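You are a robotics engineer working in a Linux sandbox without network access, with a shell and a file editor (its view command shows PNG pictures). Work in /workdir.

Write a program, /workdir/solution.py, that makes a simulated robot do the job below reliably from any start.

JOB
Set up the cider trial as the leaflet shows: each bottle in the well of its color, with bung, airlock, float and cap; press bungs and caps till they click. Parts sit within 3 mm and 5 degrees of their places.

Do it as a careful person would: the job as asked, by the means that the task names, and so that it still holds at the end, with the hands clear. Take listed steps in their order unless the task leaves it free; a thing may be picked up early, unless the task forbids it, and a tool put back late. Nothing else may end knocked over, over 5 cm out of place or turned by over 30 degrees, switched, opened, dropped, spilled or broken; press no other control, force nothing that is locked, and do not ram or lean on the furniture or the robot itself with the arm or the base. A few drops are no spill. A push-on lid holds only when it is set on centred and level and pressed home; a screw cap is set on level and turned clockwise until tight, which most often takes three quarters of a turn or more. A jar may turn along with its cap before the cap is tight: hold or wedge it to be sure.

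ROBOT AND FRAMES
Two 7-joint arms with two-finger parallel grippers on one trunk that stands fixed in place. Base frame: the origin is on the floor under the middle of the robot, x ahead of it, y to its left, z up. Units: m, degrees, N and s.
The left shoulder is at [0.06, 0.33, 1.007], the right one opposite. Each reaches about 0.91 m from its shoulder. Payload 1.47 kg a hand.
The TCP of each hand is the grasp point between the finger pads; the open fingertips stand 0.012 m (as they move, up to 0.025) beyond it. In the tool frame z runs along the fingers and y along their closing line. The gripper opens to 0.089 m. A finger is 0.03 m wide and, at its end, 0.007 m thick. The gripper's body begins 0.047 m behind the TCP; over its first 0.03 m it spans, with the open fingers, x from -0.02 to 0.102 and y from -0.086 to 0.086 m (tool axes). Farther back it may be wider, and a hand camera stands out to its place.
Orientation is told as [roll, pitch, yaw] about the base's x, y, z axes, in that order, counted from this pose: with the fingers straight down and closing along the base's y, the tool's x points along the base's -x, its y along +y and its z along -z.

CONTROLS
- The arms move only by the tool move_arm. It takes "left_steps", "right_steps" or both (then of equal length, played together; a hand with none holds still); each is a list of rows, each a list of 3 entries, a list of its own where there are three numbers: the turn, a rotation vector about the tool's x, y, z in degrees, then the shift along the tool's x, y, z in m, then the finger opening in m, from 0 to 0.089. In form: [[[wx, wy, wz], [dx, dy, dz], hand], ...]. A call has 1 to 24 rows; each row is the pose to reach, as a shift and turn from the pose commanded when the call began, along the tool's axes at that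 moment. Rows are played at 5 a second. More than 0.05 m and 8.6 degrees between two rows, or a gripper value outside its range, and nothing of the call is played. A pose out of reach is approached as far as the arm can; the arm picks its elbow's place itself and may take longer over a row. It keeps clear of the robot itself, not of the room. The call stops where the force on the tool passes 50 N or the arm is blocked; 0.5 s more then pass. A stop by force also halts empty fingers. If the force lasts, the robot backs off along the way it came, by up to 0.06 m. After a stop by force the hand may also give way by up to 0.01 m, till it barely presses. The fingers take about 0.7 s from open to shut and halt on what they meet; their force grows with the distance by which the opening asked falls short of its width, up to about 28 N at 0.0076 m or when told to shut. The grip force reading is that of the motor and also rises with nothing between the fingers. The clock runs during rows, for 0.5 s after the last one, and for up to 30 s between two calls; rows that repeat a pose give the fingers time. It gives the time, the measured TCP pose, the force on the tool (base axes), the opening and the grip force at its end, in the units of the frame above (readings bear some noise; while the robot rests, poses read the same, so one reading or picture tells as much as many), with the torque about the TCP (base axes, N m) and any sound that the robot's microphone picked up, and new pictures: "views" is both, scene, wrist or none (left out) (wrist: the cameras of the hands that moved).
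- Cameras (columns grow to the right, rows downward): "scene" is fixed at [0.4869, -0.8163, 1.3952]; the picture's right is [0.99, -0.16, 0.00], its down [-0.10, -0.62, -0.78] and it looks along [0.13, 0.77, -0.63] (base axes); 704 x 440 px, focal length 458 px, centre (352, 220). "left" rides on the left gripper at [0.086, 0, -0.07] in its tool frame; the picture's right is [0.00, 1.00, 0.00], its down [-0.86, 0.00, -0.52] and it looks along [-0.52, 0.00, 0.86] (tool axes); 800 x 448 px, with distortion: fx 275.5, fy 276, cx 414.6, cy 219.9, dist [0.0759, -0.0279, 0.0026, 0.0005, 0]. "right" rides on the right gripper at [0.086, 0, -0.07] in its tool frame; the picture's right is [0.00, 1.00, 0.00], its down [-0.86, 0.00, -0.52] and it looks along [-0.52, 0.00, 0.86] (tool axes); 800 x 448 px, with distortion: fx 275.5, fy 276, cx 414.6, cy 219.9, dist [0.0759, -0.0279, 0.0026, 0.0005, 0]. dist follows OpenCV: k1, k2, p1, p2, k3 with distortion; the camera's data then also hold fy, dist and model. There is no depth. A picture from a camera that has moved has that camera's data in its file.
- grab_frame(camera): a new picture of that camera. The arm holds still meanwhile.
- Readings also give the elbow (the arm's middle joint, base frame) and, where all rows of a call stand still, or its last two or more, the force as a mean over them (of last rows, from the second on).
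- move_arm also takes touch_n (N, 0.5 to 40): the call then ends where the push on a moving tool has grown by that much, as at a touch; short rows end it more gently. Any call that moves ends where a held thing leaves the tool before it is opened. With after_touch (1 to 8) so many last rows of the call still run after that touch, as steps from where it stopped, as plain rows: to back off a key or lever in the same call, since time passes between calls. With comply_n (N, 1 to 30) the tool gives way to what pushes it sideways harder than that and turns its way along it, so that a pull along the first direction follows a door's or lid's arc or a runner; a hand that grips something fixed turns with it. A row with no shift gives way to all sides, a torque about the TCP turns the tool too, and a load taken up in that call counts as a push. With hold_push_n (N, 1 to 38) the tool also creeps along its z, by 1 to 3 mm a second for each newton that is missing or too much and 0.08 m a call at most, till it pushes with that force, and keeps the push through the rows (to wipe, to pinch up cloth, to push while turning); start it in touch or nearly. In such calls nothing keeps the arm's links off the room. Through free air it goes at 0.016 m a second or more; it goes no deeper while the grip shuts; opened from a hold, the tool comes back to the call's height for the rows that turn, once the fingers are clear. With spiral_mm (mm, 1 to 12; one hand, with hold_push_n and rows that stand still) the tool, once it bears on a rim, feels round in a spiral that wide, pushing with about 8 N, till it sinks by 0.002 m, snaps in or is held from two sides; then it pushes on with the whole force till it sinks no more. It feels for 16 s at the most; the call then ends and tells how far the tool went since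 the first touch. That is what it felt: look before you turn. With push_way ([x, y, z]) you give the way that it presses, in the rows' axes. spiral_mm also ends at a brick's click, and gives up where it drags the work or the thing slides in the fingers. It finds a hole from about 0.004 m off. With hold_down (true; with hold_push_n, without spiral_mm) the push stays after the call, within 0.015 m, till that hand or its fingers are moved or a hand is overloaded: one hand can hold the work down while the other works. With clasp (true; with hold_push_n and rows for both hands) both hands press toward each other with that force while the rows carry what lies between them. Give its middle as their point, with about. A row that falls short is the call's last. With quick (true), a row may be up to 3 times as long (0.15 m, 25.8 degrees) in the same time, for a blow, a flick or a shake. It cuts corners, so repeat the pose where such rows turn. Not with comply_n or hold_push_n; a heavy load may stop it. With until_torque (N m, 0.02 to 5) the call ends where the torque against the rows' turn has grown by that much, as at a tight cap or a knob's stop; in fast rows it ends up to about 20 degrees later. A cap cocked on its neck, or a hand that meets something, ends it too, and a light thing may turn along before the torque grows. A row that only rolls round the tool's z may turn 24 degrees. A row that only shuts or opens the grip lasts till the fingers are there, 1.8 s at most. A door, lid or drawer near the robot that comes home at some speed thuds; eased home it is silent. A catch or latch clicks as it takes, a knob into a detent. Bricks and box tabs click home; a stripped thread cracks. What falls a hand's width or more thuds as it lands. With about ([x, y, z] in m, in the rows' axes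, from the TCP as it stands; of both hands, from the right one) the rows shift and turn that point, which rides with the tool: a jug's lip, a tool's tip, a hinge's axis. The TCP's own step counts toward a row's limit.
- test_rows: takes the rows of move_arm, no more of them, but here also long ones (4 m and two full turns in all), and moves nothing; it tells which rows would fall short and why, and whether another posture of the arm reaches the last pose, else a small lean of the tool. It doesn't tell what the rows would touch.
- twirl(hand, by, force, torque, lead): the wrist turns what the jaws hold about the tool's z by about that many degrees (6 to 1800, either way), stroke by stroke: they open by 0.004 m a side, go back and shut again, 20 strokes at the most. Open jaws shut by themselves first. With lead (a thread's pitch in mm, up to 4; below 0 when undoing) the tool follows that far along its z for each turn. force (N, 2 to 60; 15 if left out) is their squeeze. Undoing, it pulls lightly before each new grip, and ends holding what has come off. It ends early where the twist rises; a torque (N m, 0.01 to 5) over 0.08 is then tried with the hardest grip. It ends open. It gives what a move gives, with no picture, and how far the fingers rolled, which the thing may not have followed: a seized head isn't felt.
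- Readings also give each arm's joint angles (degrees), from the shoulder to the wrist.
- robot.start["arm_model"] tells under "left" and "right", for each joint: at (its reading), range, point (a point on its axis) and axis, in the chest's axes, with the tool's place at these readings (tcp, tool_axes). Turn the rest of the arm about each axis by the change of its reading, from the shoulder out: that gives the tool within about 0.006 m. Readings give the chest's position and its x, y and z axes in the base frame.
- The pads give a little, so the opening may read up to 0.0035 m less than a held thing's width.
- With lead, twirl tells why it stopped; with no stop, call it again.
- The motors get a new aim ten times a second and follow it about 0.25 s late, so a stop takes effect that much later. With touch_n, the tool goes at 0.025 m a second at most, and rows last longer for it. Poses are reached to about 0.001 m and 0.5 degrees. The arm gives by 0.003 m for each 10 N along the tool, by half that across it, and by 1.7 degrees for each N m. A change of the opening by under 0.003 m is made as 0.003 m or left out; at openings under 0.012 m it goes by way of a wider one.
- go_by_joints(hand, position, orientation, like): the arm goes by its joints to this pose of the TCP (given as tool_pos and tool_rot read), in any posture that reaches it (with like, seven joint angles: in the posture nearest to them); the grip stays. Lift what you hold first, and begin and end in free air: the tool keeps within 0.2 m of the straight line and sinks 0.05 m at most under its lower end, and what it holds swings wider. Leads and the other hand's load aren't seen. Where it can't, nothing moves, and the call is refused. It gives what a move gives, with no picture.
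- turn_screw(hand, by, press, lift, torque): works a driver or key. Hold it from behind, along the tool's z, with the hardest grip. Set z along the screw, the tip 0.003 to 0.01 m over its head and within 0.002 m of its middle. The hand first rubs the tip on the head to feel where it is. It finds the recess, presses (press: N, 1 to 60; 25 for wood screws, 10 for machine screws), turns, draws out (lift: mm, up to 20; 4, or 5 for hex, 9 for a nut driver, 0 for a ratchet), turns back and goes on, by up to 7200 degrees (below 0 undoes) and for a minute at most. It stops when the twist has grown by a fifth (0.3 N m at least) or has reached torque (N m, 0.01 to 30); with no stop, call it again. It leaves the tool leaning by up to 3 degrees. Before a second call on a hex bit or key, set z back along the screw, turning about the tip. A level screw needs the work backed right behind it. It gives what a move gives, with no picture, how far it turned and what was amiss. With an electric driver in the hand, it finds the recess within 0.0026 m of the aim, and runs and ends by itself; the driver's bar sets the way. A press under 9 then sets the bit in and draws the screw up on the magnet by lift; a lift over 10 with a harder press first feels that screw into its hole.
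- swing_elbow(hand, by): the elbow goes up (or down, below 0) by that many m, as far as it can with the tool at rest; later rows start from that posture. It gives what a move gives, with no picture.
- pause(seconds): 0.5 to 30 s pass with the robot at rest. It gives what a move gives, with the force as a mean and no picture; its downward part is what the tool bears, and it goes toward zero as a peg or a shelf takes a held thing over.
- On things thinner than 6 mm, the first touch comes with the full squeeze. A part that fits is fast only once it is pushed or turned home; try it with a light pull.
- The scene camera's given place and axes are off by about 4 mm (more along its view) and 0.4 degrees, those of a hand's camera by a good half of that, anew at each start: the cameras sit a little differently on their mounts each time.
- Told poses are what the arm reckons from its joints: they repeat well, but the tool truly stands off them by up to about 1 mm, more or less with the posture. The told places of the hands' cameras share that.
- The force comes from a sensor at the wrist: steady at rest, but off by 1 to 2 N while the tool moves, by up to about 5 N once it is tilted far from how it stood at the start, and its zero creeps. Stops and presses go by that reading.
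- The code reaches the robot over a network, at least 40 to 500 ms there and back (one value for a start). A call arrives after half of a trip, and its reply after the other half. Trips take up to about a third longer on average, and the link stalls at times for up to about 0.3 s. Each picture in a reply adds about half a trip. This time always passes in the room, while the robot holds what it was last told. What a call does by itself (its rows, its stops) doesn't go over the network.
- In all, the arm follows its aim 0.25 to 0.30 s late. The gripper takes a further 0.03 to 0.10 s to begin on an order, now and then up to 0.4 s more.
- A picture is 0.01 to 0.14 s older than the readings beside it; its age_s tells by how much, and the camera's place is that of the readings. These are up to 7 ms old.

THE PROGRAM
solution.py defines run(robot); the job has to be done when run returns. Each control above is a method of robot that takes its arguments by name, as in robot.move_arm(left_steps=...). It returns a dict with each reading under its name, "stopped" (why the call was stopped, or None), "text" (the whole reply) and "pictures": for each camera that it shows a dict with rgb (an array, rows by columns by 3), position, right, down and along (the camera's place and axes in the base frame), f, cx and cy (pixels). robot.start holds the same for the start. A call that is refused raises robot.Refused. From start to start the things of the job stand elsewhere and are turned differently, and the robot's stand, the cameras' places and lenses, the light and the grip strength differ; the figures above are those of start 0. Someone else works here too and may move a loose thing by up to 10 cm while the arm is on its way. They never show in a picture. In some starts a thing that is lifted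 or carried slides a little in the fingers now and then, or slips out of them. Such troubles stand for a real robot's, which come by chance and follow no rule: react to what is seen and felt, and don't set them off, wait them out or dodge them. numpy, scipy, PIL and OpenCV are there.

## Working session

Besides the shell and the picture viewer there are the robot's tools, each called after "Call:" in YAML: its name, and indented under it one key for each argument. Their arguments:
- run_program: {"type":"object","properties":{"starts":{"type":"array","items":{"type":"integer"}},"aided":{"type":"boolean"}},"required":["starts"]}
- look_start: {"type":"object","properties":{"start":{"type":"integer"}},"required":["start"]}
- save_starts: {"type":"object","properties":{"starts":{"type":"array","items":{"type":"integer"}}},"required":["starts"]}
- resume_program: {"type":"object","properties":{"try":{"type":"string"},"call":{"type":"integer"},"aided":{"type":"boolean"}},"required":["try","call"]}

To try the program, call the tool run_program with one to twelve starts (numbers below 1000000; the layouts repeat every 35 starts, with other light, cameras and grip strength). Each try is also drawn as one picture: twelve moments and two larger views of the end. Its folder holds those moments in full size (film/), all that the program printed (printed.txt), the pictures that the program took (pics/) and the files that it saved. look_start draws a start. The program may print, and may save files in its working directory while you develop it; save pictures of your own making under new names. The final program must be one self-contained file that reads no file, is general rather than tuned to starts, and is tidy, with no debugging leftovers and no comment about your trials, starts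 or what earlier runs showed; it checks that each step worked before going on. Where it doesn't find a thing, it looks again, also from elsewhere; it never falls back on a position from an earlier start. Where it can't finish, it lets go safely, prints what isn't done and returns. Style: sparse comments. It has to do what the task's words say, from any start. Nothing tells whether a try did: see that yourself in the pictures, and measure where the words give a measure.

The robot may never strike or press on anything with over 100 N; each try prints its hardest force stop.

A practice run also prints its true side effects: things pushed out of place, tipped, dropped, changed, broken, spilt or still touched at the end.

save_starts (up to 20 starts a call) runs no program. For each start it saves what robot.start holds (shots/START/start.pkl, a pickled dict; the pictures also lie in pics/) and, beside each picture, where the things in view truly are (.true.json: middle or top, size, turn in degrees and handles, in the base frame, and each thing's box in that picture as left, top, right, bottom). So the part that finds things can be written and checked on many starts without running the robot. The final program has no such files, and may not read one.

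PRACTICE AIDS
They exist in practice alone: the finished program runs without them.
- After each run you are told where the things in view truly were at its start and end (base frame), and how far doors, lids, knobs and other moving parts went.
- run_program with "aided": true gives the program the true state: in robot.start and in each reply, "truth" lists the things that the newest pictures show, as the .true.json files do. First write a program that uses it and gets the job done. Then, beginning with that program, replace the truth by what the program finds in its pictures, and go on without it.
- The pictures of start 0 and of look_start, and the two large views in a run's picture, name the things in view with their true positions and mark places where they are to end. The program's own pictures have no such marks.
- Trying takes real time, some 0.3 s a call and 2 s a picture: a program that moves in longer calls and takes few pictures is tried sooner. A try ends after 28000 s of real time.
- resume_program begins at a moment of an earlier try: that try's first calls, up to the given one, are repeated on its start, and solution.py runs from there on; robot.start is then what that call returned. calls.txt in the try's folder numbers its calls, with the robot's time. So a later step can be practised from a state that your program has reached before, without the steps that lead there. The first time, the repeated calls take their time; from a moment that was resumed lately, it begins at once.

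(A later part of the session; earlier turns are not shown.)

```bash
cd /workdir && sed -n 1,380p dev/m2.py
```

```text
OPEN = 0.089
BOARD = 0.008
SLACK = 0.015


class Trouble(Exception):
    """A step did not go as planned."""


def hand_points(gap):
    """Points on the fingers, the gripper's body, the camera and the wrist, in the tool frame."""
    tip, half = fingertip(gap), gap / 2
    blocks = [((-0.015, 0.015), (half, half + 0.008), (tip - 0.012, tip)),
              ((-0.015, 0.015), (half, half + 0.012), (tip - 0.045, tip - 0.012)),
              ((-0.017, 0.017), (half, half + 0.042), (-0.075, tip - 0.05)),
              ((-0.02, 0.102), (0, 0.035), (-0.077, -0.047)),
              ((-0.058, 0.11), (0, 0.04), (-0.12, -0.082)),
              ((-0.04, 0.04), (0, 0.04), (-0.2, -0.13)),
              ((-0.115, 0.045), (0, 0.055), (-0.28, -0.21))]
    points = np.concatenate([box(*(np.linspace(a, b, 2 + int((b - a) / 0.014)) for a, b in block)) for block in blocks])
    return np.concatenate([points, points * [1, -1, 1]])


def azimuth_of(tool):
    return bearing(np.cross(UP, tool[:, 1]))


def hold_tilt(part, tool):
    """The tilt at which the hand holds this part upright."""
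    x, _, z = part.axis @ tool
    return np.degrees(np.arctan2(x, -z))


def mountable(part, tool):
    return 15 < hold_tilt(part, tool) < 68 and abs(part.axis @ tool[:, 1]) < 0.3


def standing(part):
    return abs(part.axis[2]) > 0.8


class Grasp:
    """A way to take a part, with the fingers closing across it or, if it lies, on its ends."""

    def __init__(self, part, azimuth, tilt):
        kind, self.azimuth, self.tilt, self.width = part.kind, azimuth, tilt, part.kind.width
        if standing(part):
            self.tool = lean(part.axis * np.sign(part.axis[2])) @ aim(azimuth, tilt)
        else:
            quarters = round(wrap(azimuth - bearing(part.axis)) / 90)
            self.tool = aim(bearing(part.axis) + 90 * quarters, tilt)
            self.width = kind.height if quarters % 2 else kind.width
        self.gap = min(self.width + 0.022, OPEN)
        if mountable(part, self.tool):
            down, slant, below = -part.axis, hold_tilt(part, self.tool), kind.grip / 2
            centre = part.top + down * below
        else:
            down, slant, level = -UP, tilt, part.bottom() + 0.0025
            centre = part.top + part.axis * kind.shape[0][-1, 2] / 2 if self.width == kind.width else part.middle
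            if standing(part):
                centre = np.r_[centre[:2], max(level, part.middle[2] - 0.012) + 0.005]
            below = 0.005 if standing(part) else centre[2] - level
        side = 1 if slant >= 0 else -1
        behind = side * min(below * np.tan(np.radians(45 - abs(slant))), 0.015)
        corner = centre + down * below - behind * np.cross(self.tool[:, 1], down)
        self.tcp = corner - self.tool @ [-0.015 * side, 0, fingertip(self.width)]

    def held(self, part):
        """The part in the tool's frame, once the fingers have centred it."""
        axis, middle = part.axis @ self.tool, (part.middle - self.tcp) @ self.tool
        axis = unit(axis * [1, 0, 1]) if abs(axis[1]) < 0.5 else np.array([0, np.sign(axis[1]), 0])
        return Part(part.kind, middle * [1, 0, 1] + axis * part.kind.height / 2, axis)


def carried(held, tcp, tool):
    return Part(held.kind, tcp + tool @ held.top, tool @ held.axis)


def fingers_lowest(tool, gap):
    return (box([-0.015, 0.015], [0], [fingertip(gap)]) @ tool[2]).min()


class Hand:
    """One arm. tcp and tool follow the pose last commanded, from which the rows of a move count."""

    def __init__(self, robot, name):
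        self.robot, self.name, self.reply = robot, name, robot.start
        self.side = 1 if name == "left" else -1
        self.shoulder = np.array(robot.start["chest position"]) + [0.06, 0.33 * self.side, 0]
        self.tcp, self.tool = self.measured()
        self.gap, self.load, self.width, self.heard = OPEN, None, 0.0, ""
        self.mount, self.gains = np.zeros(6), np.ones(3)

    def read(self, key):
        return np.array(self.reply[f"{self.name}_{key}"])

    def measured(self):
        return self.read("tool_pos"), Rotation.from_euler("xyz", self.read("tool_rot"), degrees=True).as_matrix() @ FLIP

    def radial(self, point):
        return bearing(point - self.shoulder)

    def slack(self, tcp, tool):
        """How far within the arm's reach a pose lies."""
        x, y, z = (tcp - self.shoulder) @ tool - [0, 0, 0.247]
        return 0.6488 - np.hypot(z, np.hypot(x, y) - 0.076)

    def reaches(self, tcp, tool, rise=0.0):
        return (abs(wrap(azimuth_of(tool) - self.radial(tcp))) < 116
                and min(self.slack(tcp, tool), self.slack(tcp + rise * UP, tool)) > SLACK)

    def unfold(self):
        """Brings the arm into its working posture, with the elbow up and the camera on top."""
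        orientation = Rotation.from_matrix(aim(0, 30) @ FLIP).as_euler("xyz", degrees=True)
        self.reply = self.robot.go_by_joints(hand=self.name, position=[0.58, 0.33 * self.side, 1.05],
                                             orientation=orientation.tolist(), like=[0, 0, 0, 130, 0, 0, 0])
        self.tcp, self.tool = self.measured()

    def play(self, poses, **options):
        """One call through these poses. True if it ran to its end."""
        rows = [[Rotation.from_matrix(self.tool.T @ tool).as_rotvec(degrees=True).tolist(),
                 ((tcp - self.tcp) @ self.tool).tolist(), float(self.gap)] for tcp, tool in poses]
        self.reply = self.robot.move_arm(**{self.name + "_steps": rows}, views="none", **options)
        self.heard += str(self.reply.get("heard") or "")
        stopped = self.reply["stopped"]
        self.tcp, self.tool = self.measured() if stopped or "hold_push_n" in options else poses[-1]
        if self.load and self.read("finger_gap") < self.width - 0.004:
            self.load = None
            raise Trouble("it slipped out of the fingers")
        return not stopped

    def follow(self, poses, speed, rest=2, **options):
        """Moves through these poses, by at most speed a row. True if nothing stopped it."""
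        rows, last = [], (self.tcp, self.tool)
        for k, (tcp, tool) in enumerate(poses):
            shift, spin = tcp - last[0], Rotation.from_matrix(last[1].T @ tool).as_rotvec()
            length = max(np.linalg.norm(shift) / speed, np.linalg.norm(spin) / np.radians(7))
            if length > 0.4 or k == len(poses) - 1:
                count = int(length) + 1
                rows += [(last[0] + shift * i / count, last[1] @ turn(spin * i / count)) for i in range(1, count + 1)]
                last = (tcp, tool)
        rows += [last] * rest
        return all(self.play(rows[k:k + 24], **options) for k in range(0, len(rows), 24))

    def go(self, tcp, speed=0.015, **options):
        return self.follow([(tcp, self.tool)], speed, **options)

    def glide(self, poses, speed):
        """A move through free air, which has to arrive."""
        done = self.follow(poses, speed)
        tcp, tool = self.measured()
        if not done or np.linalg.norm(tcp - self.tcp) > 0.004 or np.abs(tool - self.tool).max() > 0.03:
            self.tcp, self.tool = tcp, tool
            raise Trouble("the arm did not get through")

    def shift(self, by, speed=0.015):
        self.glide([(self.tcp + by, self.tool)], speed)

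    def set_gap(self, gap):
        self.gap = gap
        self.play([(self.tcp, self.tool)] * 3)

    def let_go(self, gap):
        self.load = None
        self.set_gap(gap)

    def look(self):
        picture = self.robot.grab_frame(camera=self.name)["pictures"][self.name]
        return View(picture, *self.measured(), self.read("finger_gap"), self.mount, self.gains)

    def adjust(self, views, table):
        """Sets the camera's white balance by the table top and its mount by the open fingers."""
        wood = colours_at(views[-1], box(np.arange(0.55, 0.85, 0.01), np.arange(-0.22, 0.22, 0.01), [table]))
        self.gains = np.array([180, 143, 93]) / np.median(wood[(wood[:, 0] > 1.3 * wood[:, 2]) & (wood[:, 0] > 50)], 0)
        views = [View(view.lens, view.tcp, view.tool, view.gap, self.mount, self.gains) for view in views]
        self.mount = calibrate(views)[0]
        for view in views:
            view.place(self.mount)
            view.cache.clear()
        return views


def cells(points):
    index = np.rint((points[..., :2] - GRID[0, 0, :2]) / STEP).astype(int)
    return np.clip(index[..., 0], 0, GRID.shape[0] - 1), np.clip(index[..., 1], 0, GRID.shape[1] - 1)


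def raise_ground(ground, points):
    mask = np.zeros(ground.shape, np.uint8)
    cv2.fillConvexPoly(mask, cv2.convexHull(np.int32(np.column_stack(cells(points)[::-1]))), 1)
    np.maximum(ground, mask * np.float32(points[:, 2].max()), out=ground)


def widen(ground, margin):
    return cv2.dilate(ground, np.uint8(disc(margin) > 0.4))


def overlap(ground, points, tcp, tool):
    """How far these points of the tool frame would lie under the ground's surface."""
    points = tcp + points @ tool.T
    return (ground[cells(points)] - points[:, 2]).max()


class Site:
    """A well and the parts that stand in it so far."""

    def __init__(self, colour, mouth):
        self.colour, self.mouth, self.parts = colour, mouth, []

    def base(self):
        """The part that takes the next one; the cap goes onto the airlock, like the float."""
        return self.parts[min(len(self.parts), 3) - 1]

    def seat(self):
        return self.base().top if self.parts else self.mouth


class Job:
    def __init__(self, robot):
        self.robot = robot
        self.hands = [Hand(robot, "left"), Hand(robot, "right")]
        self.active = None
        self.table = 0.74
        self.fixed = np.full(GRID.shape[:2], self.table + 0.16, np.float32)
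        self.loose, self.sites = [], []
        self.failed = []

    # Moving

    def ground(self, margin=0.0, without=()):
        """The height of everything known, with each thing grown sideways by the margin."""
        ground = self.fixed.copy()
        if self.sites:
            origin, axes = block_pose(self.block)
            raise_ground(ground, origin + box([-0.135, 0.135], [-0.045, 0.045], [0]) @ axes.T)
        for part in self.loose + [part for site in self.sites for part in site.parts]:
            if part not in without:
                for piece in part.pieces():
                    raise_ground(ground, piece)
        return widen(ground, margin) if margin else ground

    def use(self, hand):
        if self.active not in (None, hand):
            self.park(self.active)
        self.active = hand

    def park(self, hand):
        tcp = np.array([0.5, 0.48 * hand.side, 1.06])
        self.travel(hand, tcp, aim(hand.radial(tcp), 30))

    def travel(self, hand, goal, tool):
        """Goes to a pose over all that stands between; a load is kept as low as that allows."""
        ends = [azimuth_of(hand.tool), azimuth_of(tool)]
        first, last = (turn(np.radians(-azimuth) * UP) @ axes for azimuth, axes in zip(ends, (hand.tool, tool)))
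        spin = Rotation.from_matrix(first.T @ last).as_rotvec()
        length = apart(goal, hand.tcp) + 0.12 * (np.radians(abs(ends[1] - ends[0])) + np.linalg.norm(spin))
        points = hand_points(hand.width if hand.load else max(hand.gap, hand.read("finger_gap")))
        if hand.load:
            points = np.concatenate([points, hand.load.points()])
        margin = 0.011 if hand.load else 0.02
        ground, poses = self.ground(margin + 0.003), []
        shares = np.linspace(0, 1, int(length / 0.01) + 2)
        for share in shares:
            tcp = hand.tcp + share * (goal - hand.tcp)
            axes = turn(np.radians(np.interp(share, [0, 1], ends)) * UP) @ first @ turn(share * spin)
            if hand.load:
                tcp[2] = min(hand.tcp[2], goal[2])
            if 0 < share < 1 and not (hand.load and hand.load.kind is BOTTLE):
                leans = (axes @ turn([0, np.radians(by), 0]) for by in sorted(range(-60, 61, 2), key=abs))
                axes = next((leant for leant in leans if hand.slack(tcp, leant) > SLACK / 2), axes)
            poses.append((tcp + max(overlap(ground, points, tcp, axes) + margin, 0) * UP, axes))
        heights = np.array([tcp[2] for tcp, _ in poses])
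        heights[[0, -1]] = np.maximum(heights[[0, -1]], [hand.tcp[2], goal[2]])
        heights = (heights - 1.5 * length * np.abs(shares[:, None] - shares)).max(1)
        heights = np.minimum(np.maximum.accumulate(heights), np.maximum.accumulate(heights[::-1])[::-1])
        poses = [(np.r_[tcp[:2], z], axes) for (tcp, axes), z in zip(poses, heights)]
        hand.glide(poses[:1] * 2 + poses + [(goal, tool)], 0.02 if hand.load else 0.04)

    def overlook(self, hand, point, height=0.17):
        """A picture from above the point, or from as near to there as the arm gets."""
        self.use(hand)
        ground, points, azimuth = self.ground(0.015), hand_points(OPEN), hand.radial(point)
        for back, tilt in itertools.product(np.arange(0, 0.6, 0.02), (30, 35, 40, 45, 50)):
            tool = aim(azimuth, tilt)
            tcp = point + height * UP - back * heading(azimuth) - tool @ [0.086, 0, -0.07]
            tcp = tcp + max(overlap(ground, points, tcp, tool) + 0.02, 0) * UP
            if hand.reaches(tcp, tool):
                break
        hand.gap = OPEN
        self.travel(hand, tcp, tool)
        return hand.look()

    def nearest_hand(self, point):
        return min(self.hands, key=lambda hand: apart(hand.shoulder, point) - 0.08 * (hand is self.active))

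    # Finding things

    def survey(self):
        for hand in self.hands:
            hand.unfold()
        views = []
        self.active = self.hands[0]
        for hand in self.hands[::-1]:
            self.use(hand)
            taken = []
            for x, y, z in ((0.58, 0.33, 1.05), (0.66, 0.2, 1.0), (0.62, 0.05, 1.0)):
                tcp = np.array([x, y * hand.side, z])
                self.travel(hand, tcp, aim(hand.radial(tcp), 45))
                taken.append(hand.look())
            views += hand.adjust(taken, self.table)
        for y in (0.0, 0.3, -0.3, 0.15, -0.15, 0.5, -0.5, None):
            if self.take_stock(views) or y is None:
                break
            point = np.array([0.72, y, self.table])
            views.append(self.overlook(self.nearest_hand(point), point, 0.35))
        if not self.sites:
            raise Trouble("the block was not found")
        self.map_table(views)

    def take_stock(self, views):
        """Finds the block and the parts. True if all are there."""
        block, quality = find_block(views, self.table + BLOCK_SIZE[2])
        if quality < 0.5:
            return False
        self.table, loose = block[2] - BLOCK_SIZE[2], []
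        for kind in (BOTTLE, BUNG, CAP, AIRLOCK, FLOAT):
            loose += find_standing(kind, views, self.table + BOARD, loose)[:3]
        self.block, self.loose = block, loose
        self.sites = [Site(colour, None) for colour in well_tints(views, block)]
        self.move_block(block)
        bottles = [part for part in loose if part.kind is BOTTLE]
        for bottle in bottles:
            bottle.colour = label_tint(views, bottle.top, [other.top for other in bottles if other is not bottle])
        return len(loose) == 15 and all(np.linalg.norm(thing.colour) > 0.15 for thing in bottles + self.sites)

    def move_block(self, block):
        origin, axes = block_pose(block)
        for site, mouth in zip(self.sites, origin + WELLS @ axes.T):
            site.parts = [Part(part.kind, part.top + mouth - site.mouth) for part in site.parts]
            site.mouth = mouth
        self.block = block

    def map_table(self, views):
        """Marks the bare table top, the boards round the parts and the airlocks' rack."""
        self.bare = np.max([np.prod(layer(view, "wood", self.table), axis=0) for view in views], axis=0)
        near = np.min([apart(GRID, part.top) for part in self.loose], axis=0) < 0.075
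        self.fixed = np.float32(self.table + BOARD * (near & (self.bare < 0.5)))
        row = [part.top for part in self.loose if part.kind is AIRLOCK]
        if len(row) > 1:
            along = unit(max((a - b for a, b in itertools.combinations(row, 2)), key=np.linalg.norm) * [1, 1, 0])
            ends = box([-0.032, 0.032], [-0.016, 0.016], [-0.055]) @ [along, np.cross(UP, along), UP]
            raise_ground(self.fixed, np.concatenate([top + ends for top in row]))

    def replace(self, part, pose):
        """Gives a part a new pose."""
        part.top, part.axis, part.middle = pose.top, pose.axis, pose.middle

    def search(self, part):
        """Looks for a part that has moved or fallen, close by at first and then all over the table."""
        kind, views, tried = part.kind, [], []
        if part in self.loose:
            self.loose.remove(part)
        start = np.r_[np.clip(part.middle[0], 0.62, 0.8), part.middle[1], self.table]
        sweep = box([0.6, 0.8], np.arange(-0.6, 0.61, 0.2), [self.table])
        for point in [start + [0, -0.07, 0], start + [0, 0.07, 0], *sorted(sweep, key=lambda p: apart(p, start))]:
            views.append(self.overlook(self.nearest_hand(point), point, 0.32))
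            if len(views) < 2:
                continue
            ground, guesses = self.ground(), []
            others = [other.middle for other in self.loose if other.kind is kind or other.kind.height > 0.02]
            raised = ground + (0.05 if kind is BOTTLE else 0.013)
            for _, place in spots(views[-4:], kind.name, min(kind.width / 2, 0.015), [raised], 8):
                if all(apart(place, other) > 0.02 for other in others + tried):
                    guesses.append(identify(kind, views[-4:], place, ground[cells(place)]))
            if not guesses or max(quality for _, quality in guesses) < 0.35:
                continue
            guess = max(guesses, key=lambda g: g[1])[0]
            found, quality = self.examine(guess)
```

```bash
cd /workdir && sed -n 380,720p dev/m2.py; cat dev/wrap.py dev/lg.py dev/ev2.py dev/data.py dev/fin.py
```

```text
            found, quality = self.examine(guess)
            if quality > 0.55:
                self.replace(part, found)
                self.loose.append(part)
                return
            tried.append(guess.middle)
        raise Trouble("it was not found")

    def examine(self, guess):
        """Tells from three close pictures how a part lies."""
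        hand = self.nearest_hand(guess.middle)
        azimuth = hand.radial(guess.middle)
        self.loose.append(guess)
        try:
            top = np.r_[guess.middle[:2], guess.points()[:, 2].max()]
            views = [self.overlook(hand, top + reach * heading(azimuth + off), 0.16)
                     for off, reach in ((180, 0.08), (75, 0.09), (-75, 0.09))]
        finally:
            self.loose.remove(guess)
        return identify(guess.kind, views, guess.middle, guess.bottom())

    # Planning

    def grasps(self, hand, part, ground):
        """The grasps that this hand can reach and has room for, best first, as (cost, grasp)."""
        radial, bottom = hand.radial(part.middle), part.bottom()
        ground = np.where(ground < bottom + 0.005, np.minimum(ground, bottom), ground)
        if standing(part):
            ways = itertools.product(radial + np.arange(-105, 106, 15), (30, 35, 40, 45, 20 if part.axis[2] > 0 else 60))
        else:
            ways = [(bearing(part.axis), tilt) for tilt in (-30, -25, -15)]
            ways += itertools.product(bearing(part.axis) + np.arange(0, 360, 90), (30, 45, 15, 0))
        found = []
        for azimuth, tilt in ways:
            grasp = Grasp(part, azimuth, tilt)
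            if (hand.reaches(grasp.tcp, grasp.tool, 0.08)
                    and overlap(ground, hand_points(grasp.gap), grasp.tcp, grasp.tool) < 0):
                cost = abs(wrap(azimuth - radial)) / 60 + abs(tilt - 30) / 60 + (grasp.width != part.kind.width)
                cost += 1.5 * sum(abs(wrap(azimuth - before)) < 25 for before in self.failed)
                found.append((cost, grasp))
        return sorted(found, key=lambda f: f[0])

    def delivery(self, hand, held, site, ground):
        """The azimuth from which the hand can set what it holds into the site, or None."""
        kind, tilt = held.kind, hold_tilt(held, np.eye(3))
        for off in (0, 15, -15, 30, -30, 45, -45, 60, -60):
            azimuth = hand.radial(site.mouth) + off
            tool = aim(azimuth, tilt)
            tcp = site.seat() + (kind.height - min(kind.sink, 0.026)) * UP - tool @ held.top
            if hand.reaches(tcp, tool, 0.05) and overlap(ground, hand_points(kind.width + 0.022), tcp, tool) < 0:
                return azimuth
        return None

    def direct_plan(self, part, site, near, around):
        """The best (cost, hand, grasp) that takes the part straight to the site, or None."""
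        plans = []
        for hand in self.hands:
            for cost, grasp in self.grasps(hand, part, near):
                if mountable(part, grasp.tool) and self.delivery(hand, grasp.held(part), site, around) is not None:
                    plans.append((cost + 0.05 * (hand is not self.active), hand, grasp))
                    break
        return min(plans, key=lambda plan: plan[0], default=None)

    def free_spots(self, part):
        """Places on the bare table, well back from its edge, where a part can be set down."""
        clear = np.uint8((cv2.blur(self.bare, (5, 5)) > 0.5) & (self.ground(without=[part]) < self.table + 0.004))
        room = np.minimum(cv2.distanceTransform(clear, cv2.DIST_L2, 5) * STEP, 0.09)
        score = np.where((room > 0.05) & (GRID[..., 0] < 0.7), 1 + 10 * room - GRID[..., 0], 0)
        return [place + self.table * UP for _, place in peaks(score, GRID, 0.07, 14)]

    def setting(self, held, spot, tool):
        """Where the TCP is when the held part, or else a fingertip, meets the table at the spot."""
        part = carried(held, np.zeros(3), tool)
        return spot - part.middle * [1, 1, 0] - min(part.bottom(), fingers_lowest(tool, part.kind.width) - 0.002) * UP

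    def plan(self, part, site):
        """(hand, grasp, None) to mount the part now, or (hand, grasp, (spot, tool)) to set it down better first."""
        near, around = self.ground(0.003, [part]), self.ground(0.003, [part] + site.parts)
        direct = self.direct_plan(part, site, near, around)
        if direct:
            return direct[1], direct[2], None
        options, spots_free = [], self.free_spots(part)
        for hand in self.hands:
            for cost, grasp in self.grasps(hand, part, near)[:12]:
                held = grasp.held(part)
                for spot, off, tilt in itertools.product(spots_free, range(-105, 106, 35), {grasp.tilt, -30}):
                    tool = aim(hand.radial(spot) + off, tilt)
                    rise = (tool @ held.axis)[2]
                    if tilt == grasp.tilt or (part.axis[2] < -0.8 and abs(rise) < 0.2):
                        tcp = self.setting(held, spot, tool)
                        if hand.reaches(tcp, tool, 0.08):
                            total = cost + abs(off) / 120 + 2 * apart(spot, part.middle) + 0.5 * (tilt == grasp.tilt)
                            options.append((total, hand, grasp, held, spot, tool, tcp))
        fallback, outcomes = None, {}
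        for _, hand, grasp, held, spot, tool, tcp in sorted(options, key=lambda option: option[0]):
            if overlap(near, hand_points(grasp.gap), tcp, tool) < 0:
                rest = resting(part.kind, spot, tool @ held.axis, self.table)
                key = (*spot, *rest.axis.round(1))
                if key not in outcomes:
                    outcomes[key] = self.direct_plan(rest, site, near, around)
                if outcomes[key]:
                    return hand, grasp, (spot, tool)
                if not fallback and apart(spot, part.middle) > 0.05:
                    fallback = hand, grasp, (spot, tool)
        if not fallback:
            raise Trouble("no hand can get at it")
        return fallback

    # Handling

    def refine(self, part, views, allowed):
        """Measures a part anew; it has to be about where it was."""
        upright = part.axis[2] > 0.995
        sights, swing = (part.kind.close, 0.001) if upright else (part.kind.fallen, 0.03 if standing(part) else 0.1)
        pose, quality = measure(part, views[-1:], sights, 0.012, 0.001, swing)
        if quality < 0.5:
            raise Trouble("it is not where it was")
        moved = apart(pose.middle, part.middle) > allowed
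        self.replace(part, pose if moved else measure(pose, views, sights, 0, 0.003, swing)[0])
        return not moved

    def pick(self, hand, part, grasp):
        """Takes the part. False if it turned out to stand a little elsewhere."""
        views = [self.overlook(hand, np.r_[part.middle[:2], part.points()[:, 2].max()])]
        if not self.refine(part, views, 0.009):
            return False
        grasp = Grasp(part, grasp.azimuth, grasp.tilt)
        above = part.points()[:, 2].max() + 0.01 - grasp.tcp[2] - fingers_lowest(grasp.tool, grasp.width)
        hand.gap = grasp.gap
        self.travel(hand, grasp.tcp + above * UP, grasp.tool)
        for rest in (above, 0):
            views.append(hand.look())
            if not self.refine(part, views, 0.004):
                return False
            grasp = Grasp(part, grasp.azimuth, grasp.tilt)
            goal = hand.tcp + grasp.tcp - views[-1].tcp
            if rest and not hand.follow([(goal + above * UP, grasp.tool), (goal, grasp.tool)], 0.006, touch_n=8):
                self.failed.append(grasp.azimuth)
                raise Trouble("a finger met something")
        grasp.tcp, grasp.tool = views[-1].tcp, views[-1].tool
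        hand.set_gap(0.0)
        hand.width = float(hand.read("finger_gap"))
        if not -(0.01 if part.kind is BUNG else 0.004) < hand.width - grasp.width < 0.004:
            self.failed.append(grasp.azimuth)
            hand.let_go(grasp.gap)
            raise Trouble("the fingers did not close on it")
        hand.load = grasp.held(part)
        self.loose.remove(part)
        return True

    def put_down(self, hand, part, spot, tool):
        tcp = self.setting(hand.load, spot, tool)
        self.travel(hand, tcp + 0.02 * UP, tool)
        hand.go(tcp - 0.008 * UP, 0.003, touch_n=4)
        self.replace(part, resting(part.kind, spot, tool @ hand.load.axis, self.table))
        self.release(hand, part)

    def release(self, hand, part):
        hand.let_go(min(max(hand.width, part.kind.width) + 0.022, OPEN))
        self.loose.append(part)
        hand.shift((part.points()[:, 2].max() + 0.012 - hand.tcp[2] - fingers_lowest(hand.tool, hand.gap)) * UP, 0.01)

    def sight_seat(self, hand, site, view):
        """Measures the opening that the held part is to enter."""
        for search in (0.006, 0.02):
            if site.parts:
                base = site.base()
                pose, quality = measure(base, [view], base.kind.close, search, 0.0005)
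                if quality > 0.5:
                    return self.replace(base, pose)
            else:
                block, quality = fit_block([view], self.block, search, [0.003, 0.003, 0.0005, 0.01])
                if quality > 0.45:
                    return self.move_block(block)
        raise Trouble("its seat is not where it was")

    def sight_load(self, hand, view):
        """Measures how the part sits in the fingers now."""
        before = carried(hand.load, view.tcp, view.tool)
        now, quality = measure_held(before, view)
        if quality > 0.6:
            axis = now.axis if angle(now.axis, before.axis) > 2.5 else before.axis
            hand.load = Part(now.kind, (now.top - view.tcp) @ view.tool, unit(axis @ view.tool * [1, 0, 1]))

    def insert(self, hand, part, site):
        kind = part.kind
        azimuth = self.delivery(hand, hand.load, site, self.ground(0.003, site.parts))
        if azimuth is None:
            azimuth = hand.radial(site.mouth)
        depth = {FLOAT: 0.019, BUNG: 0.019}.get(kind, kind.sink + 0.003)
        for nudge in ((0, 0), (0, 0), (0.002, 0), (-0.002, 0), (0, 0.002), (0, -0.002)):
            for _ in range(3):
                tilt = hold_tilt(hand.load, np.eye(3))
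                tool, back = aim(azimuth, tilt), 0.055 + 0.002 * max(tilt - 45, 0)
                self.travel(hand, site.seat() + (kind.height + 0.02) * UP - back * heading(azimuth) - tool @ hand.load.top, tool)
                view = hand.look()
                self.sight_load(hand, view)
                if abs(hold_tilt(hand.load, np.eye(3)) - tilt) < 2:
                    break
            self.sight_seat(hand, site, view)
            bottom = carried(hand.load, view.tcp, view.tool).top - kind.height * view.tool @ hand.load.axis
            way = site.seat() + np.r_[nudge, 0] - bottom
            entry = hand.tcp + way
            hand.glide([(entry + 0.018 * UP, hand.tool), (entry + 0.005 * UP, hand.tool)], 0.012)
            hand.heard = ""
            hand.go(entry - depth * UP - 0.002 * (kind is BUNG) * heading(azimuth), 0.002, touch_n=11 if kind is BUNG else 5)
            sunk = (view.tcp + way - hand.measured()[0])[2]
            if sunk > {BUNG: 0.006, CAP: 0.003}.get(kind, 0.014):
                self.replace(part, Part(kind, site.seat() + (kind.height - kind.sink) * UP))
                return self.release(hand, part)
            hand.go(entry + 0.015 * UP, 0.008)
        raise Trouble("it does not go in")

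    def seated(self, hand, part, site):
        """Looks whether the part stands in its seat; a bung or cap may still want pressing."""
        kind = part.kind
        home = Part(kind, site.seat() + (kind.height - kind.sink) * UP)
        views = [self.overlook(hand, home.top + side * np.cross(UP, heading(hand.radial(home.top))), 0.15)
                 for side in (-0.025, 0.025)]
        if kind is FLOAT:
            pose, quality = measure(home, views, [((0.5, 0.5, 0.5), [rings((0.0131, 0))], 0)], 0.003, 0.004)
        else:
            pose, quality = measure(home, views, kind.close, 0.006, 0.004)
        good = quality > 0.5 and apart(pose.top, home.top) < 0.004 and -0.006 < (pose.top - home.top)[2] < (0.011 if kind is BUNG else 0.006)
        if good:
            self.replace(part, pose if kind in (BUNG, CAP) else Part(kind, np.r_[pose.top[:2], home.top[2]]))
        return good

    def press(self, hand, part, site):
        """Presses a bung or cap home with the shut fingertips. True once it has clicked."""
        azimuth = hand.radial(part.top)
        for tilt in (30, 35, 40, 45):
            tool = aim(azimuth, tilt)
            tcp = part.top - tool @ [-0.015, 0, fingertip(0.0)]
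            if hand.reaches(tcp, tool, 0.05):
                break
        hand.gap = 0.0
        self.travel(hand, tcp + 0.025 * UP, tool)
        hand.shift(tcp + 0.003 * UP - hand.measured()[0])
        free, clicked, extra = hand.read("contact_force"), "snap" in hand.heard, part.kind is BUNG
        for step in range(14):
            force = hand.read("contact_force") - free
            if clicked and force[2] > 8 and (not extra or force[2] > 24):
                break
            extra = extra and not (clicked and force[2] > 8)
            shift = force * [0.0002, 0.0003, 0] - 0.004 * UP - 0.0006 * (step > 0) * heading(azimuth)
            moving = hand.go(hand.tcp + shift, 0.0021, rest=1)
            clicked = "snap" in hand.heard
            if not moving:
                break
        if not clicked:
            way = unit(-UP - 0.2 * heading(azimuth)) @ hand.tool
            hand.play([(hand.tcp, hand.tool)] * 12, hold_push_n=38, push_way=way.tolist())
        hand.go(tcp + 0.015 * UP, 0.01)
        return "snap" in hand.heard

    def recover(self, hand, part):
        """Leaves the hand empty and clear after trouble."""
        if part not in self.loose:
            self.replace(part, Part(part.kind, hand.tcp))
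        if hand.load:
            spot = min(self.free_spots(part), key=lambda spot: apart(spot, hand.tcp) + apart(spot, hand.shoulder))
            self.put_down(hand, part, spot, aim(hand.radial(spot), hold_tilt(hand.load, np.eye(3))))
        else:
            hand.gap = max(hand.gap, part.kind.width + 0.022)
            hand.go(hand.tcp + 0.05 * UP)

    def mount(self, part, site):
        """Sets one part into a site, whatever happens to it on the way."""
        lost, self.failed = False, []
        for _ in range(12):
            if lost:
                self.search(part)
                lost = False
            hand, grasp, stop = self.plan(part, site)
            try:
                if not self.pick(hand, part, grasp):
                    continue
                if stop:
                    self.put_down(hand, part, *stop)
                    continue
                self.insert(hand, part, site)
                if not self.seated(hand, part, site):
                    raise Trouble("it is not seated")
                if part.kind in (BUNG, CAP):
                    if not any(self.press(hand, part, site) for _ in range(2)):
                        raise Trouble("it does not click")
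                    self.replace(part, Part(part.kind, np.r_[part.top[:2], site.seat()[2] + part.kind.height - part.kind.sink]))
                self.loose.remove(part)
                return site.parts.append(part)
            except Trouble as trouble:
                print(f"The {part.kind.name}: {trouble}.")
                self.recover(hand, part)
                lost = True
        raise Trouble("too many attempts failed")

    def choose(self, kind, site):
        parts = [part for part in self.loose if part.kind is kind]
        if not parts:
            part = Part(kind, site.mouth)
            self.search(part)
            return part
        if kind is BOTTLE:
            sites = [site] + [other for other in self.sites if other is not site and not other.parts]
            return max(itertools.permutations(parts), key=lambda order: sum(
                unit(part.colour) @ unit(other.colour) for part, other in zip(order, sites)))[0]

        def cost(part):
            plan = self.direct_plan(part, site, self.ground(0.003, [part]), self.ground(0.003, [part] + site.parts))
            return (plan[0] if plan else 10) + part.top[0]

        return min(parts, key=cost)

    def work(self):
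        self.survey()
        for level, kind in enumerate(KINDS):
            supply = np.mean([part.top for part in self.loose if part.kind is kind] or [self.block[:3]], axis=0)
            for site in sorted(self.sites, key=lambda site: -apart(site.mouth, supply)):
                if len(site.parts) == level:
                    try:
                        self.mount(self.choose(kind, site), site)
                    except Trouble as trouble:
                        print(f"Not done: a {kind.name} and what goes on top of it, as {trouble}.")


def run(robot):
    job = Job(robot)
    try:
        job.work()
    except Trouble as trouble:
        print(f"Not done: {trouble}.")
    if job.active:
        job.park(job.active)


# ---- dev harness
import pickle, builtins, time, traceback
np.set_printoptions(suppress=True, precision=4, linewidth=220)
OUT = open('out.txt', 'w'); LOG = []; STATE = {'tag': '', 't': 0, 'truth': None}
def note(*a): builtins.print('%6.1f' % STATE['t'], *a, file=OUT, flush=True)
def print(*a): note('PRINT', *a); builtins.print(*a)
class Spy:
    def __init__(s, r): s.r = r; s.start = r.start; s.Refused = r.Refused
    def __getattr__(s, k):
        f = getattr(s.r, k)
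        def g(**kw):
            r = f(**kw)
            e = {a: b for a, b in r.items() if a not in ('pictures', 'text')}; e['call'] = k; e['tag'] = STATE['tag']
            e['pics'] = {c: {a: b for a, b in p.items() if a != 'rgb'} for c, p in r['pictures'].items()}
            e.setdefault('truth', None); STATE['t'] = r.get('time_s', STATE['t']); STATE['truth'] = e['truth'] or STATE['truth']
            if r.get('heard'): note('   heard', r['heard'])
            if r.get('stopped'): note('   stopped', r['stopped'][:90])
            LOG.append(e); return r
        return g
def brief(x):
    if isinstance(x, Part): return '%s%s%s' % (x.kind.name, x.top.round(4), '' if x.axis[2] > .9999 else x.axis.round(2))
    if isinstance(x, Hand): return x.name
    if isinstance(x, Grasp): return 'G(%.0f,%.0f,w%.0f)' % (x.azimuth, x.tilt, x.width * 1000)
    if isinstance(x, (tuple, list)): return '(' + ' '.join(brief(y) for y in x) + ')'
    if isinstance(x, np.ndarray): return str(x.round(3)) if x.ndim == 1 else 'R(%.0f,%.0f)' % (azimuth_of(x), np.degrees(np.arctan2(x[2, 0], -x[2, 2]))) if x.shape == (3, 3) else ''
    if isinstance(x, float): return '%.3f' % x
    if isinstance(x, Site): return 'site%s' % x.mouth[:2].round(3)
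    if isinstance(x, (View, Job)): return ''
    return x.name if isinstance(x, Kind) else str(x)
DEPTH = [0]
def traced(name, f, tagged=True):
    def g(*a, **k):
        old = STATE['tag']
        if tagged: STATE['tag'] = name + ' ' + ' '.join(x.kind.name for x in a if isinstance(x, Part)); note(' ' * DEPTH[0] + '>' + name, '#%d' % len(LOG), *map(brief, a))
        DEPTH[0] += 1; t0 = time.process_time()
        try:
            r = f(*a, **k)
            if r is not None and (tagged or not old.startswith(('survey', 'search', 'examine')) or name == 'identify'): note(' ' * DEPTH[0] + '=' + name, brief(r), *(['cpu %.0fs' % (time.process_time() - t0)] if time.process_time() - t0 > 3 else []))
            return r
        finally: STATE['tag'] = old; DEPTH[0] -= 1
    return g
for n in ('survey', 'mount', 'search', 'examine', 'plan', 'pick', 'put_down', 'insert', 'seated', 'press', 'recover'): setattr(Job, n, traced(n, getattr(Job, n)))
for n in ('measure', 'measure_held', 'identify'): globals()[n] = traced(n, globals()[n], False)
_release = Job.release
def release(s, hand, part):
    note('    release at', hand.measured()[0], 'F', hand.read('contact_force'), 'part z %.4f' % carried(hand.load, *hand.measured()).top[2]); return _release(s, hand, part)
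Job.release = release
#HOOKS
def run(robot, _run=run):
    global JOB
    try: _run(Spy(robot))
    except Exception: note(traceback.format_exc()); raise
    finally:
        pickle.dump(LOG, open('log.pkl', 'wb'))
_adjust = Hand.adjust
def adjust(s, *a):
    r = _adjust(s, *a); STATE.setdefault('cal', {})[s.name] = (s.mount, s.gains); pickle.dump(STATE['cal'], open('cal.pkl', 'wb')); return r
Hand.adjust = adjust
import pickle,sys,numpy as np,glob
from core import *
np.set_printoptions(suppress=True,precision=4,linewidth=220)
def L(run): return pickle.load(open(glob.glob('/workdir/runs/'+run)[0]+'/log.pkl','rb'))
NAME={'bottle':'bottle','bung':'rubber bung','airlock':'airlock','float':'airlock float','cap':'dust cap','block':'block'}
def show(run,a,b,h,kind=None):
    G=L(run);sh=np.array([.06,.33 if h=='left' else -.33,1.007])
    for i in range(a,b):
        e=G[i]
        if 'time_s' not in e: continue
        p=np.array(e[h+'_tool_pos']);R=Rotation.from_euler('xyz',e[h+'_tool_rot'],degrees=True).as_matrix()@FLIP
        x,y,z=(p-sh)@R-[0,0,.247];s=''
        if kind and e['truth']:
            T=[t for t in e['truth'] if t['name'].endswith(NAME[kind])]
            if T: t=min(T,key=lambda t:np.linalg.norm(p-t['centre']));s='%s %d'%(t['centre'],t['tilt'])
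        print(i,e['time_s'],p,'az%.0f t%.0f'%(azimuth_of(R),np.degrees(np.arctan2(R[2,0],-R[2,2]))),'sl%.0f'%(1000*(.6488-np.hypot(z,np.hypot(x,y)-.076))),'F',np.round(e[h+'_contact_force'],1),'g',e[h+'_finger_gap'],np.int32(e[h+'_joint angles']),s,(e['stopped'] or '')[10:50],[k for k in e if 'short' in k or 'reach' in k] or '')
if __name__=='__main__': show(sys.argv[1],int(sys.argv[2]),int(sys.argv[3]),*sys.argv[4:])
import pickle,glob,os,numpy as np,cv2
from core import *
from data import load,rgb,sheet
np.set_printoptions(suppress=True,precision=3,linewidth=220)
def runs(p): return sorted(glob.glob('/workdir/runs/'+p))
_C={}
def view(d):
    r=d['run']
    if r not in _C: _C[r]=pickle.load(open(r+'/cal.pkl','rb')) if os.path.exists(r+'/cal.pkl') else {h:pickle.load(open('/workdir/dev/cal.pkl','rb'))[r,h] for h in('left','right')}
    c=d['hand'];e=d['read'];p=dict(d);p['rgb']=rgb(d)
    return View(p,np.array(e[c+'_tool_pos']),Rotation.from_euler('xyz',e[c+'_tool_rot'],degrees=True).as_matrix()@FLIP,e[c+'_finger_gap'],*_C[r][c])
def top(o): return np.array([*o['centre'][:2],o['foot_top_z'][1]])
NAME={'bottle':'bottle','bung':'rubber bung','airlock':'airlock','float':'airlock float','cap':'dust cap','block':'block'}
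KD={k.name:k for k in KINDS}
def things(d,kind): return [t for t in d['truth'] if t['name'].endswith(NAME[kind])]
def closest(d,kind,p): return min(things(d,kind),key=lambda t:np.linalg.norm(np.array(t['centre'])[:len(p)]-p))
def crop(v,p,w=50,s=4,marks=()):
    u=v.project(p).round().astype(int);im=cv2.getRectSubPix(np.clip(v.lens['rgb']*1.,0,255).astype(np.uint8),(2*w+1,2*w+1),(float(u[0]),float(u[1])))
    im=cv2.resize(im,None,fx=s,fy=s,interpolation=cv2.INTER_CUBIC)
    for P in marks:
        for q in (v.project(P)-u+w+.5)*s-.5: cv2.circle(im,(int(round(q[0])),int(round(q[1]))),1,(255,0,255),-1)
    return im
import pickle,numpy as np,cv2,glob,os
def load(run):
    L=pickle.load(open(run+'/log.pkl','rb'));out=[];last={}
    files=sorted(f for f in glob.glob(run+'/pics/*.png') if not os.path.basename(f).startswith('000'));n=0
    for i,e in enumerate(L):
        if 'time_s' in e: last=e
        for c,p in e['pics'].items():
            d={k:(np.array(v) if isinstance(v,(list,tuple)) else v) for k,v in p.items()}
            d.update(path=files[n],tag=e['tag'],truth=e['truth'],hand=c,read=last,i=i,run=run);out.append(d);assert c in files[n];n+=1
    return out
def rgb(d): return cv2.imread(d['path'])[:,:,::-1].copy()
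def sheet(fn,ims,cols):
    h=max(i.shape[0] for i in ims);w=max(i.shape[1] for i in ims)
    S=np.zeros((-(-len(ims)//cols)*h,cols*w,3),np.uint8)
    for k,i in enumerate(ims):
        if i.ndim==2: i=np.dstack([i]*3)
        S[k//cols*h:k//cols*h+i.shape[0],k%cols*w:k%cols*w+i.shape[1]]=i
    cv2.imwrite(fn,S[:,:,::-1])
RUNS=sorted(glob.glob('/workdir/runs/01[678]_*'))
import pickle,sys,glob,numpy as np
def stacks(T):
    b=[t for t in T if 'block' in t['name']][0];y=np.radians(b['yaw']);out=[]
    for k in(-1,0,1):
        w=np.array(b['centre'][:2])+k*.085*np.array([np.cos(y),np.sin(y)])
        S=sorted([t for t in T if 'block' not in t['name'] and np.linalg.norm(t['centre'][:2]-w)<.02],key=lambda t:t['centre'][2])
        out.append([(t['name'],1000*np.linalg.norm(t['centre'][:2]-w),t['tilt'],t['foot_top_z'][1]) for t in S])
    return out
if __name__=='__main__':
  for r in sorted(glob.glob('/workdir/runs/018*')):
    L=pickle.load(open(r+'/log.pkl','rb'))
    print(r[-2:],' | '.join(' '.join('%.0f/%d'%s[1:3] for s in S) for S in stacks(L[-1]['truth'])))
```

```bash
cd /workdir && ls runs | tail -30; ls runs/021_start22 runs/021_start3; ls shots | head -50; head -c 1500 runs/021_start22/out.txt
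```

```text
009_start3
010_start27
011_start3
012_start3
013_start3
014_start3
015_start3
016_start22
017_start1
017_start2
017_start4
017_start5
017_start6
017_start7
018_start10
018_start11
018_start12
018_start13
018_start14
018_start15
018_start16
018_start17
018_start18
018_start19
018_start8
018_start9
019_start0
020_start0
021_start22
021_start3
runs/021_start22:
cal.pkl
calls.txt
film
film.png
log.pkl
out.txt
pics
printed.txt
solution.py

runs/021_start3:
cal.pkl
calls.txt
film
film.png
log.pkl
out.txt
pics
printed.txt
solution.py
0
1
10
11
12
13
14
15
16
17
18
19
2
20
21
22
23
24
25
26
27
28
29
3
30
31
32
33
34
4
5
6
7
8
9
   0.0 >survey #0 
  37.3 >mount #16  bottle[0.614  0.3567 0.8849] site[ 0.832 -0.154]
  37.3  >plan #16  bottle[0.614  0.3567 0.8849] site[ 0.832 -0.154]
  37.3   =plan (left G(3,30,w34) ([0.57  0.156 0.74 ] R(-19,30)))
  37.3  >pick #16  left bottle[0.614  0.3567 0.8849] G(3,30,w34)
  46.2    =measure (bottle[0.6161 0.353  0.8851] 0.954)
  46.2    =measure (bottle[0.6161 0.3531 0.8857] 0.954)
  48.5    =measure (bottle[0.6165 0.3527 0.885 ] 0.818)
  48.5    =measure (bottle[0.6161 0.3528 0.8837] 0.875)
  51.5    =measure (bottle[0.6157 0.3524 0.8834] 0.807)
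  51.5    =measure (bottle[0.616  0.3526 0.8838] 0.846)
  53.9   =pick True
  53.9  >put_down #23  left bottle[0.616  0.3526 0.8838] [0.57  0.156 0.74 ] R(-19,30)
  64.1    stopped stopped in row 9 (left hand): the force on the tool changed by as much as was asked; the c
  64.1     release at [0.5688 0.156  0.8832] F [ 0.  -0.5 -2.5] part z 0.8764
  68.0  >plan #28  bottle[0.57   0.156  0.8755] site[ 0.832 -0.154]
  68.0   =plan (right G(44,30,w34) None)
  68.0  >pick #28  right bottle[0.57   0.156  0.8755] G(44,30,w34)
  83.5    =measure (bottle[0.5679 0.1565 0.8754] 1.000)
  83.5    =measure (bottle[0.5679 0.1565 0.8753] 1.000)
  85.9    =measure (bottle[0.5679 0.1561 0.8747] 0.885)
  85.9    =measure (bottle[0.5679 0.1564 0.875 ] 0.920)
  88.9    =measure (bottle[0.5681 0.1558 0.8743] 0.731)
  88.9    =measure (bottle[0.568  0.1562 0.8749] 0.822)
  91.3   =pick True
  91.3  >insert #37  right bottle[0.568  0.1562 0.87
```

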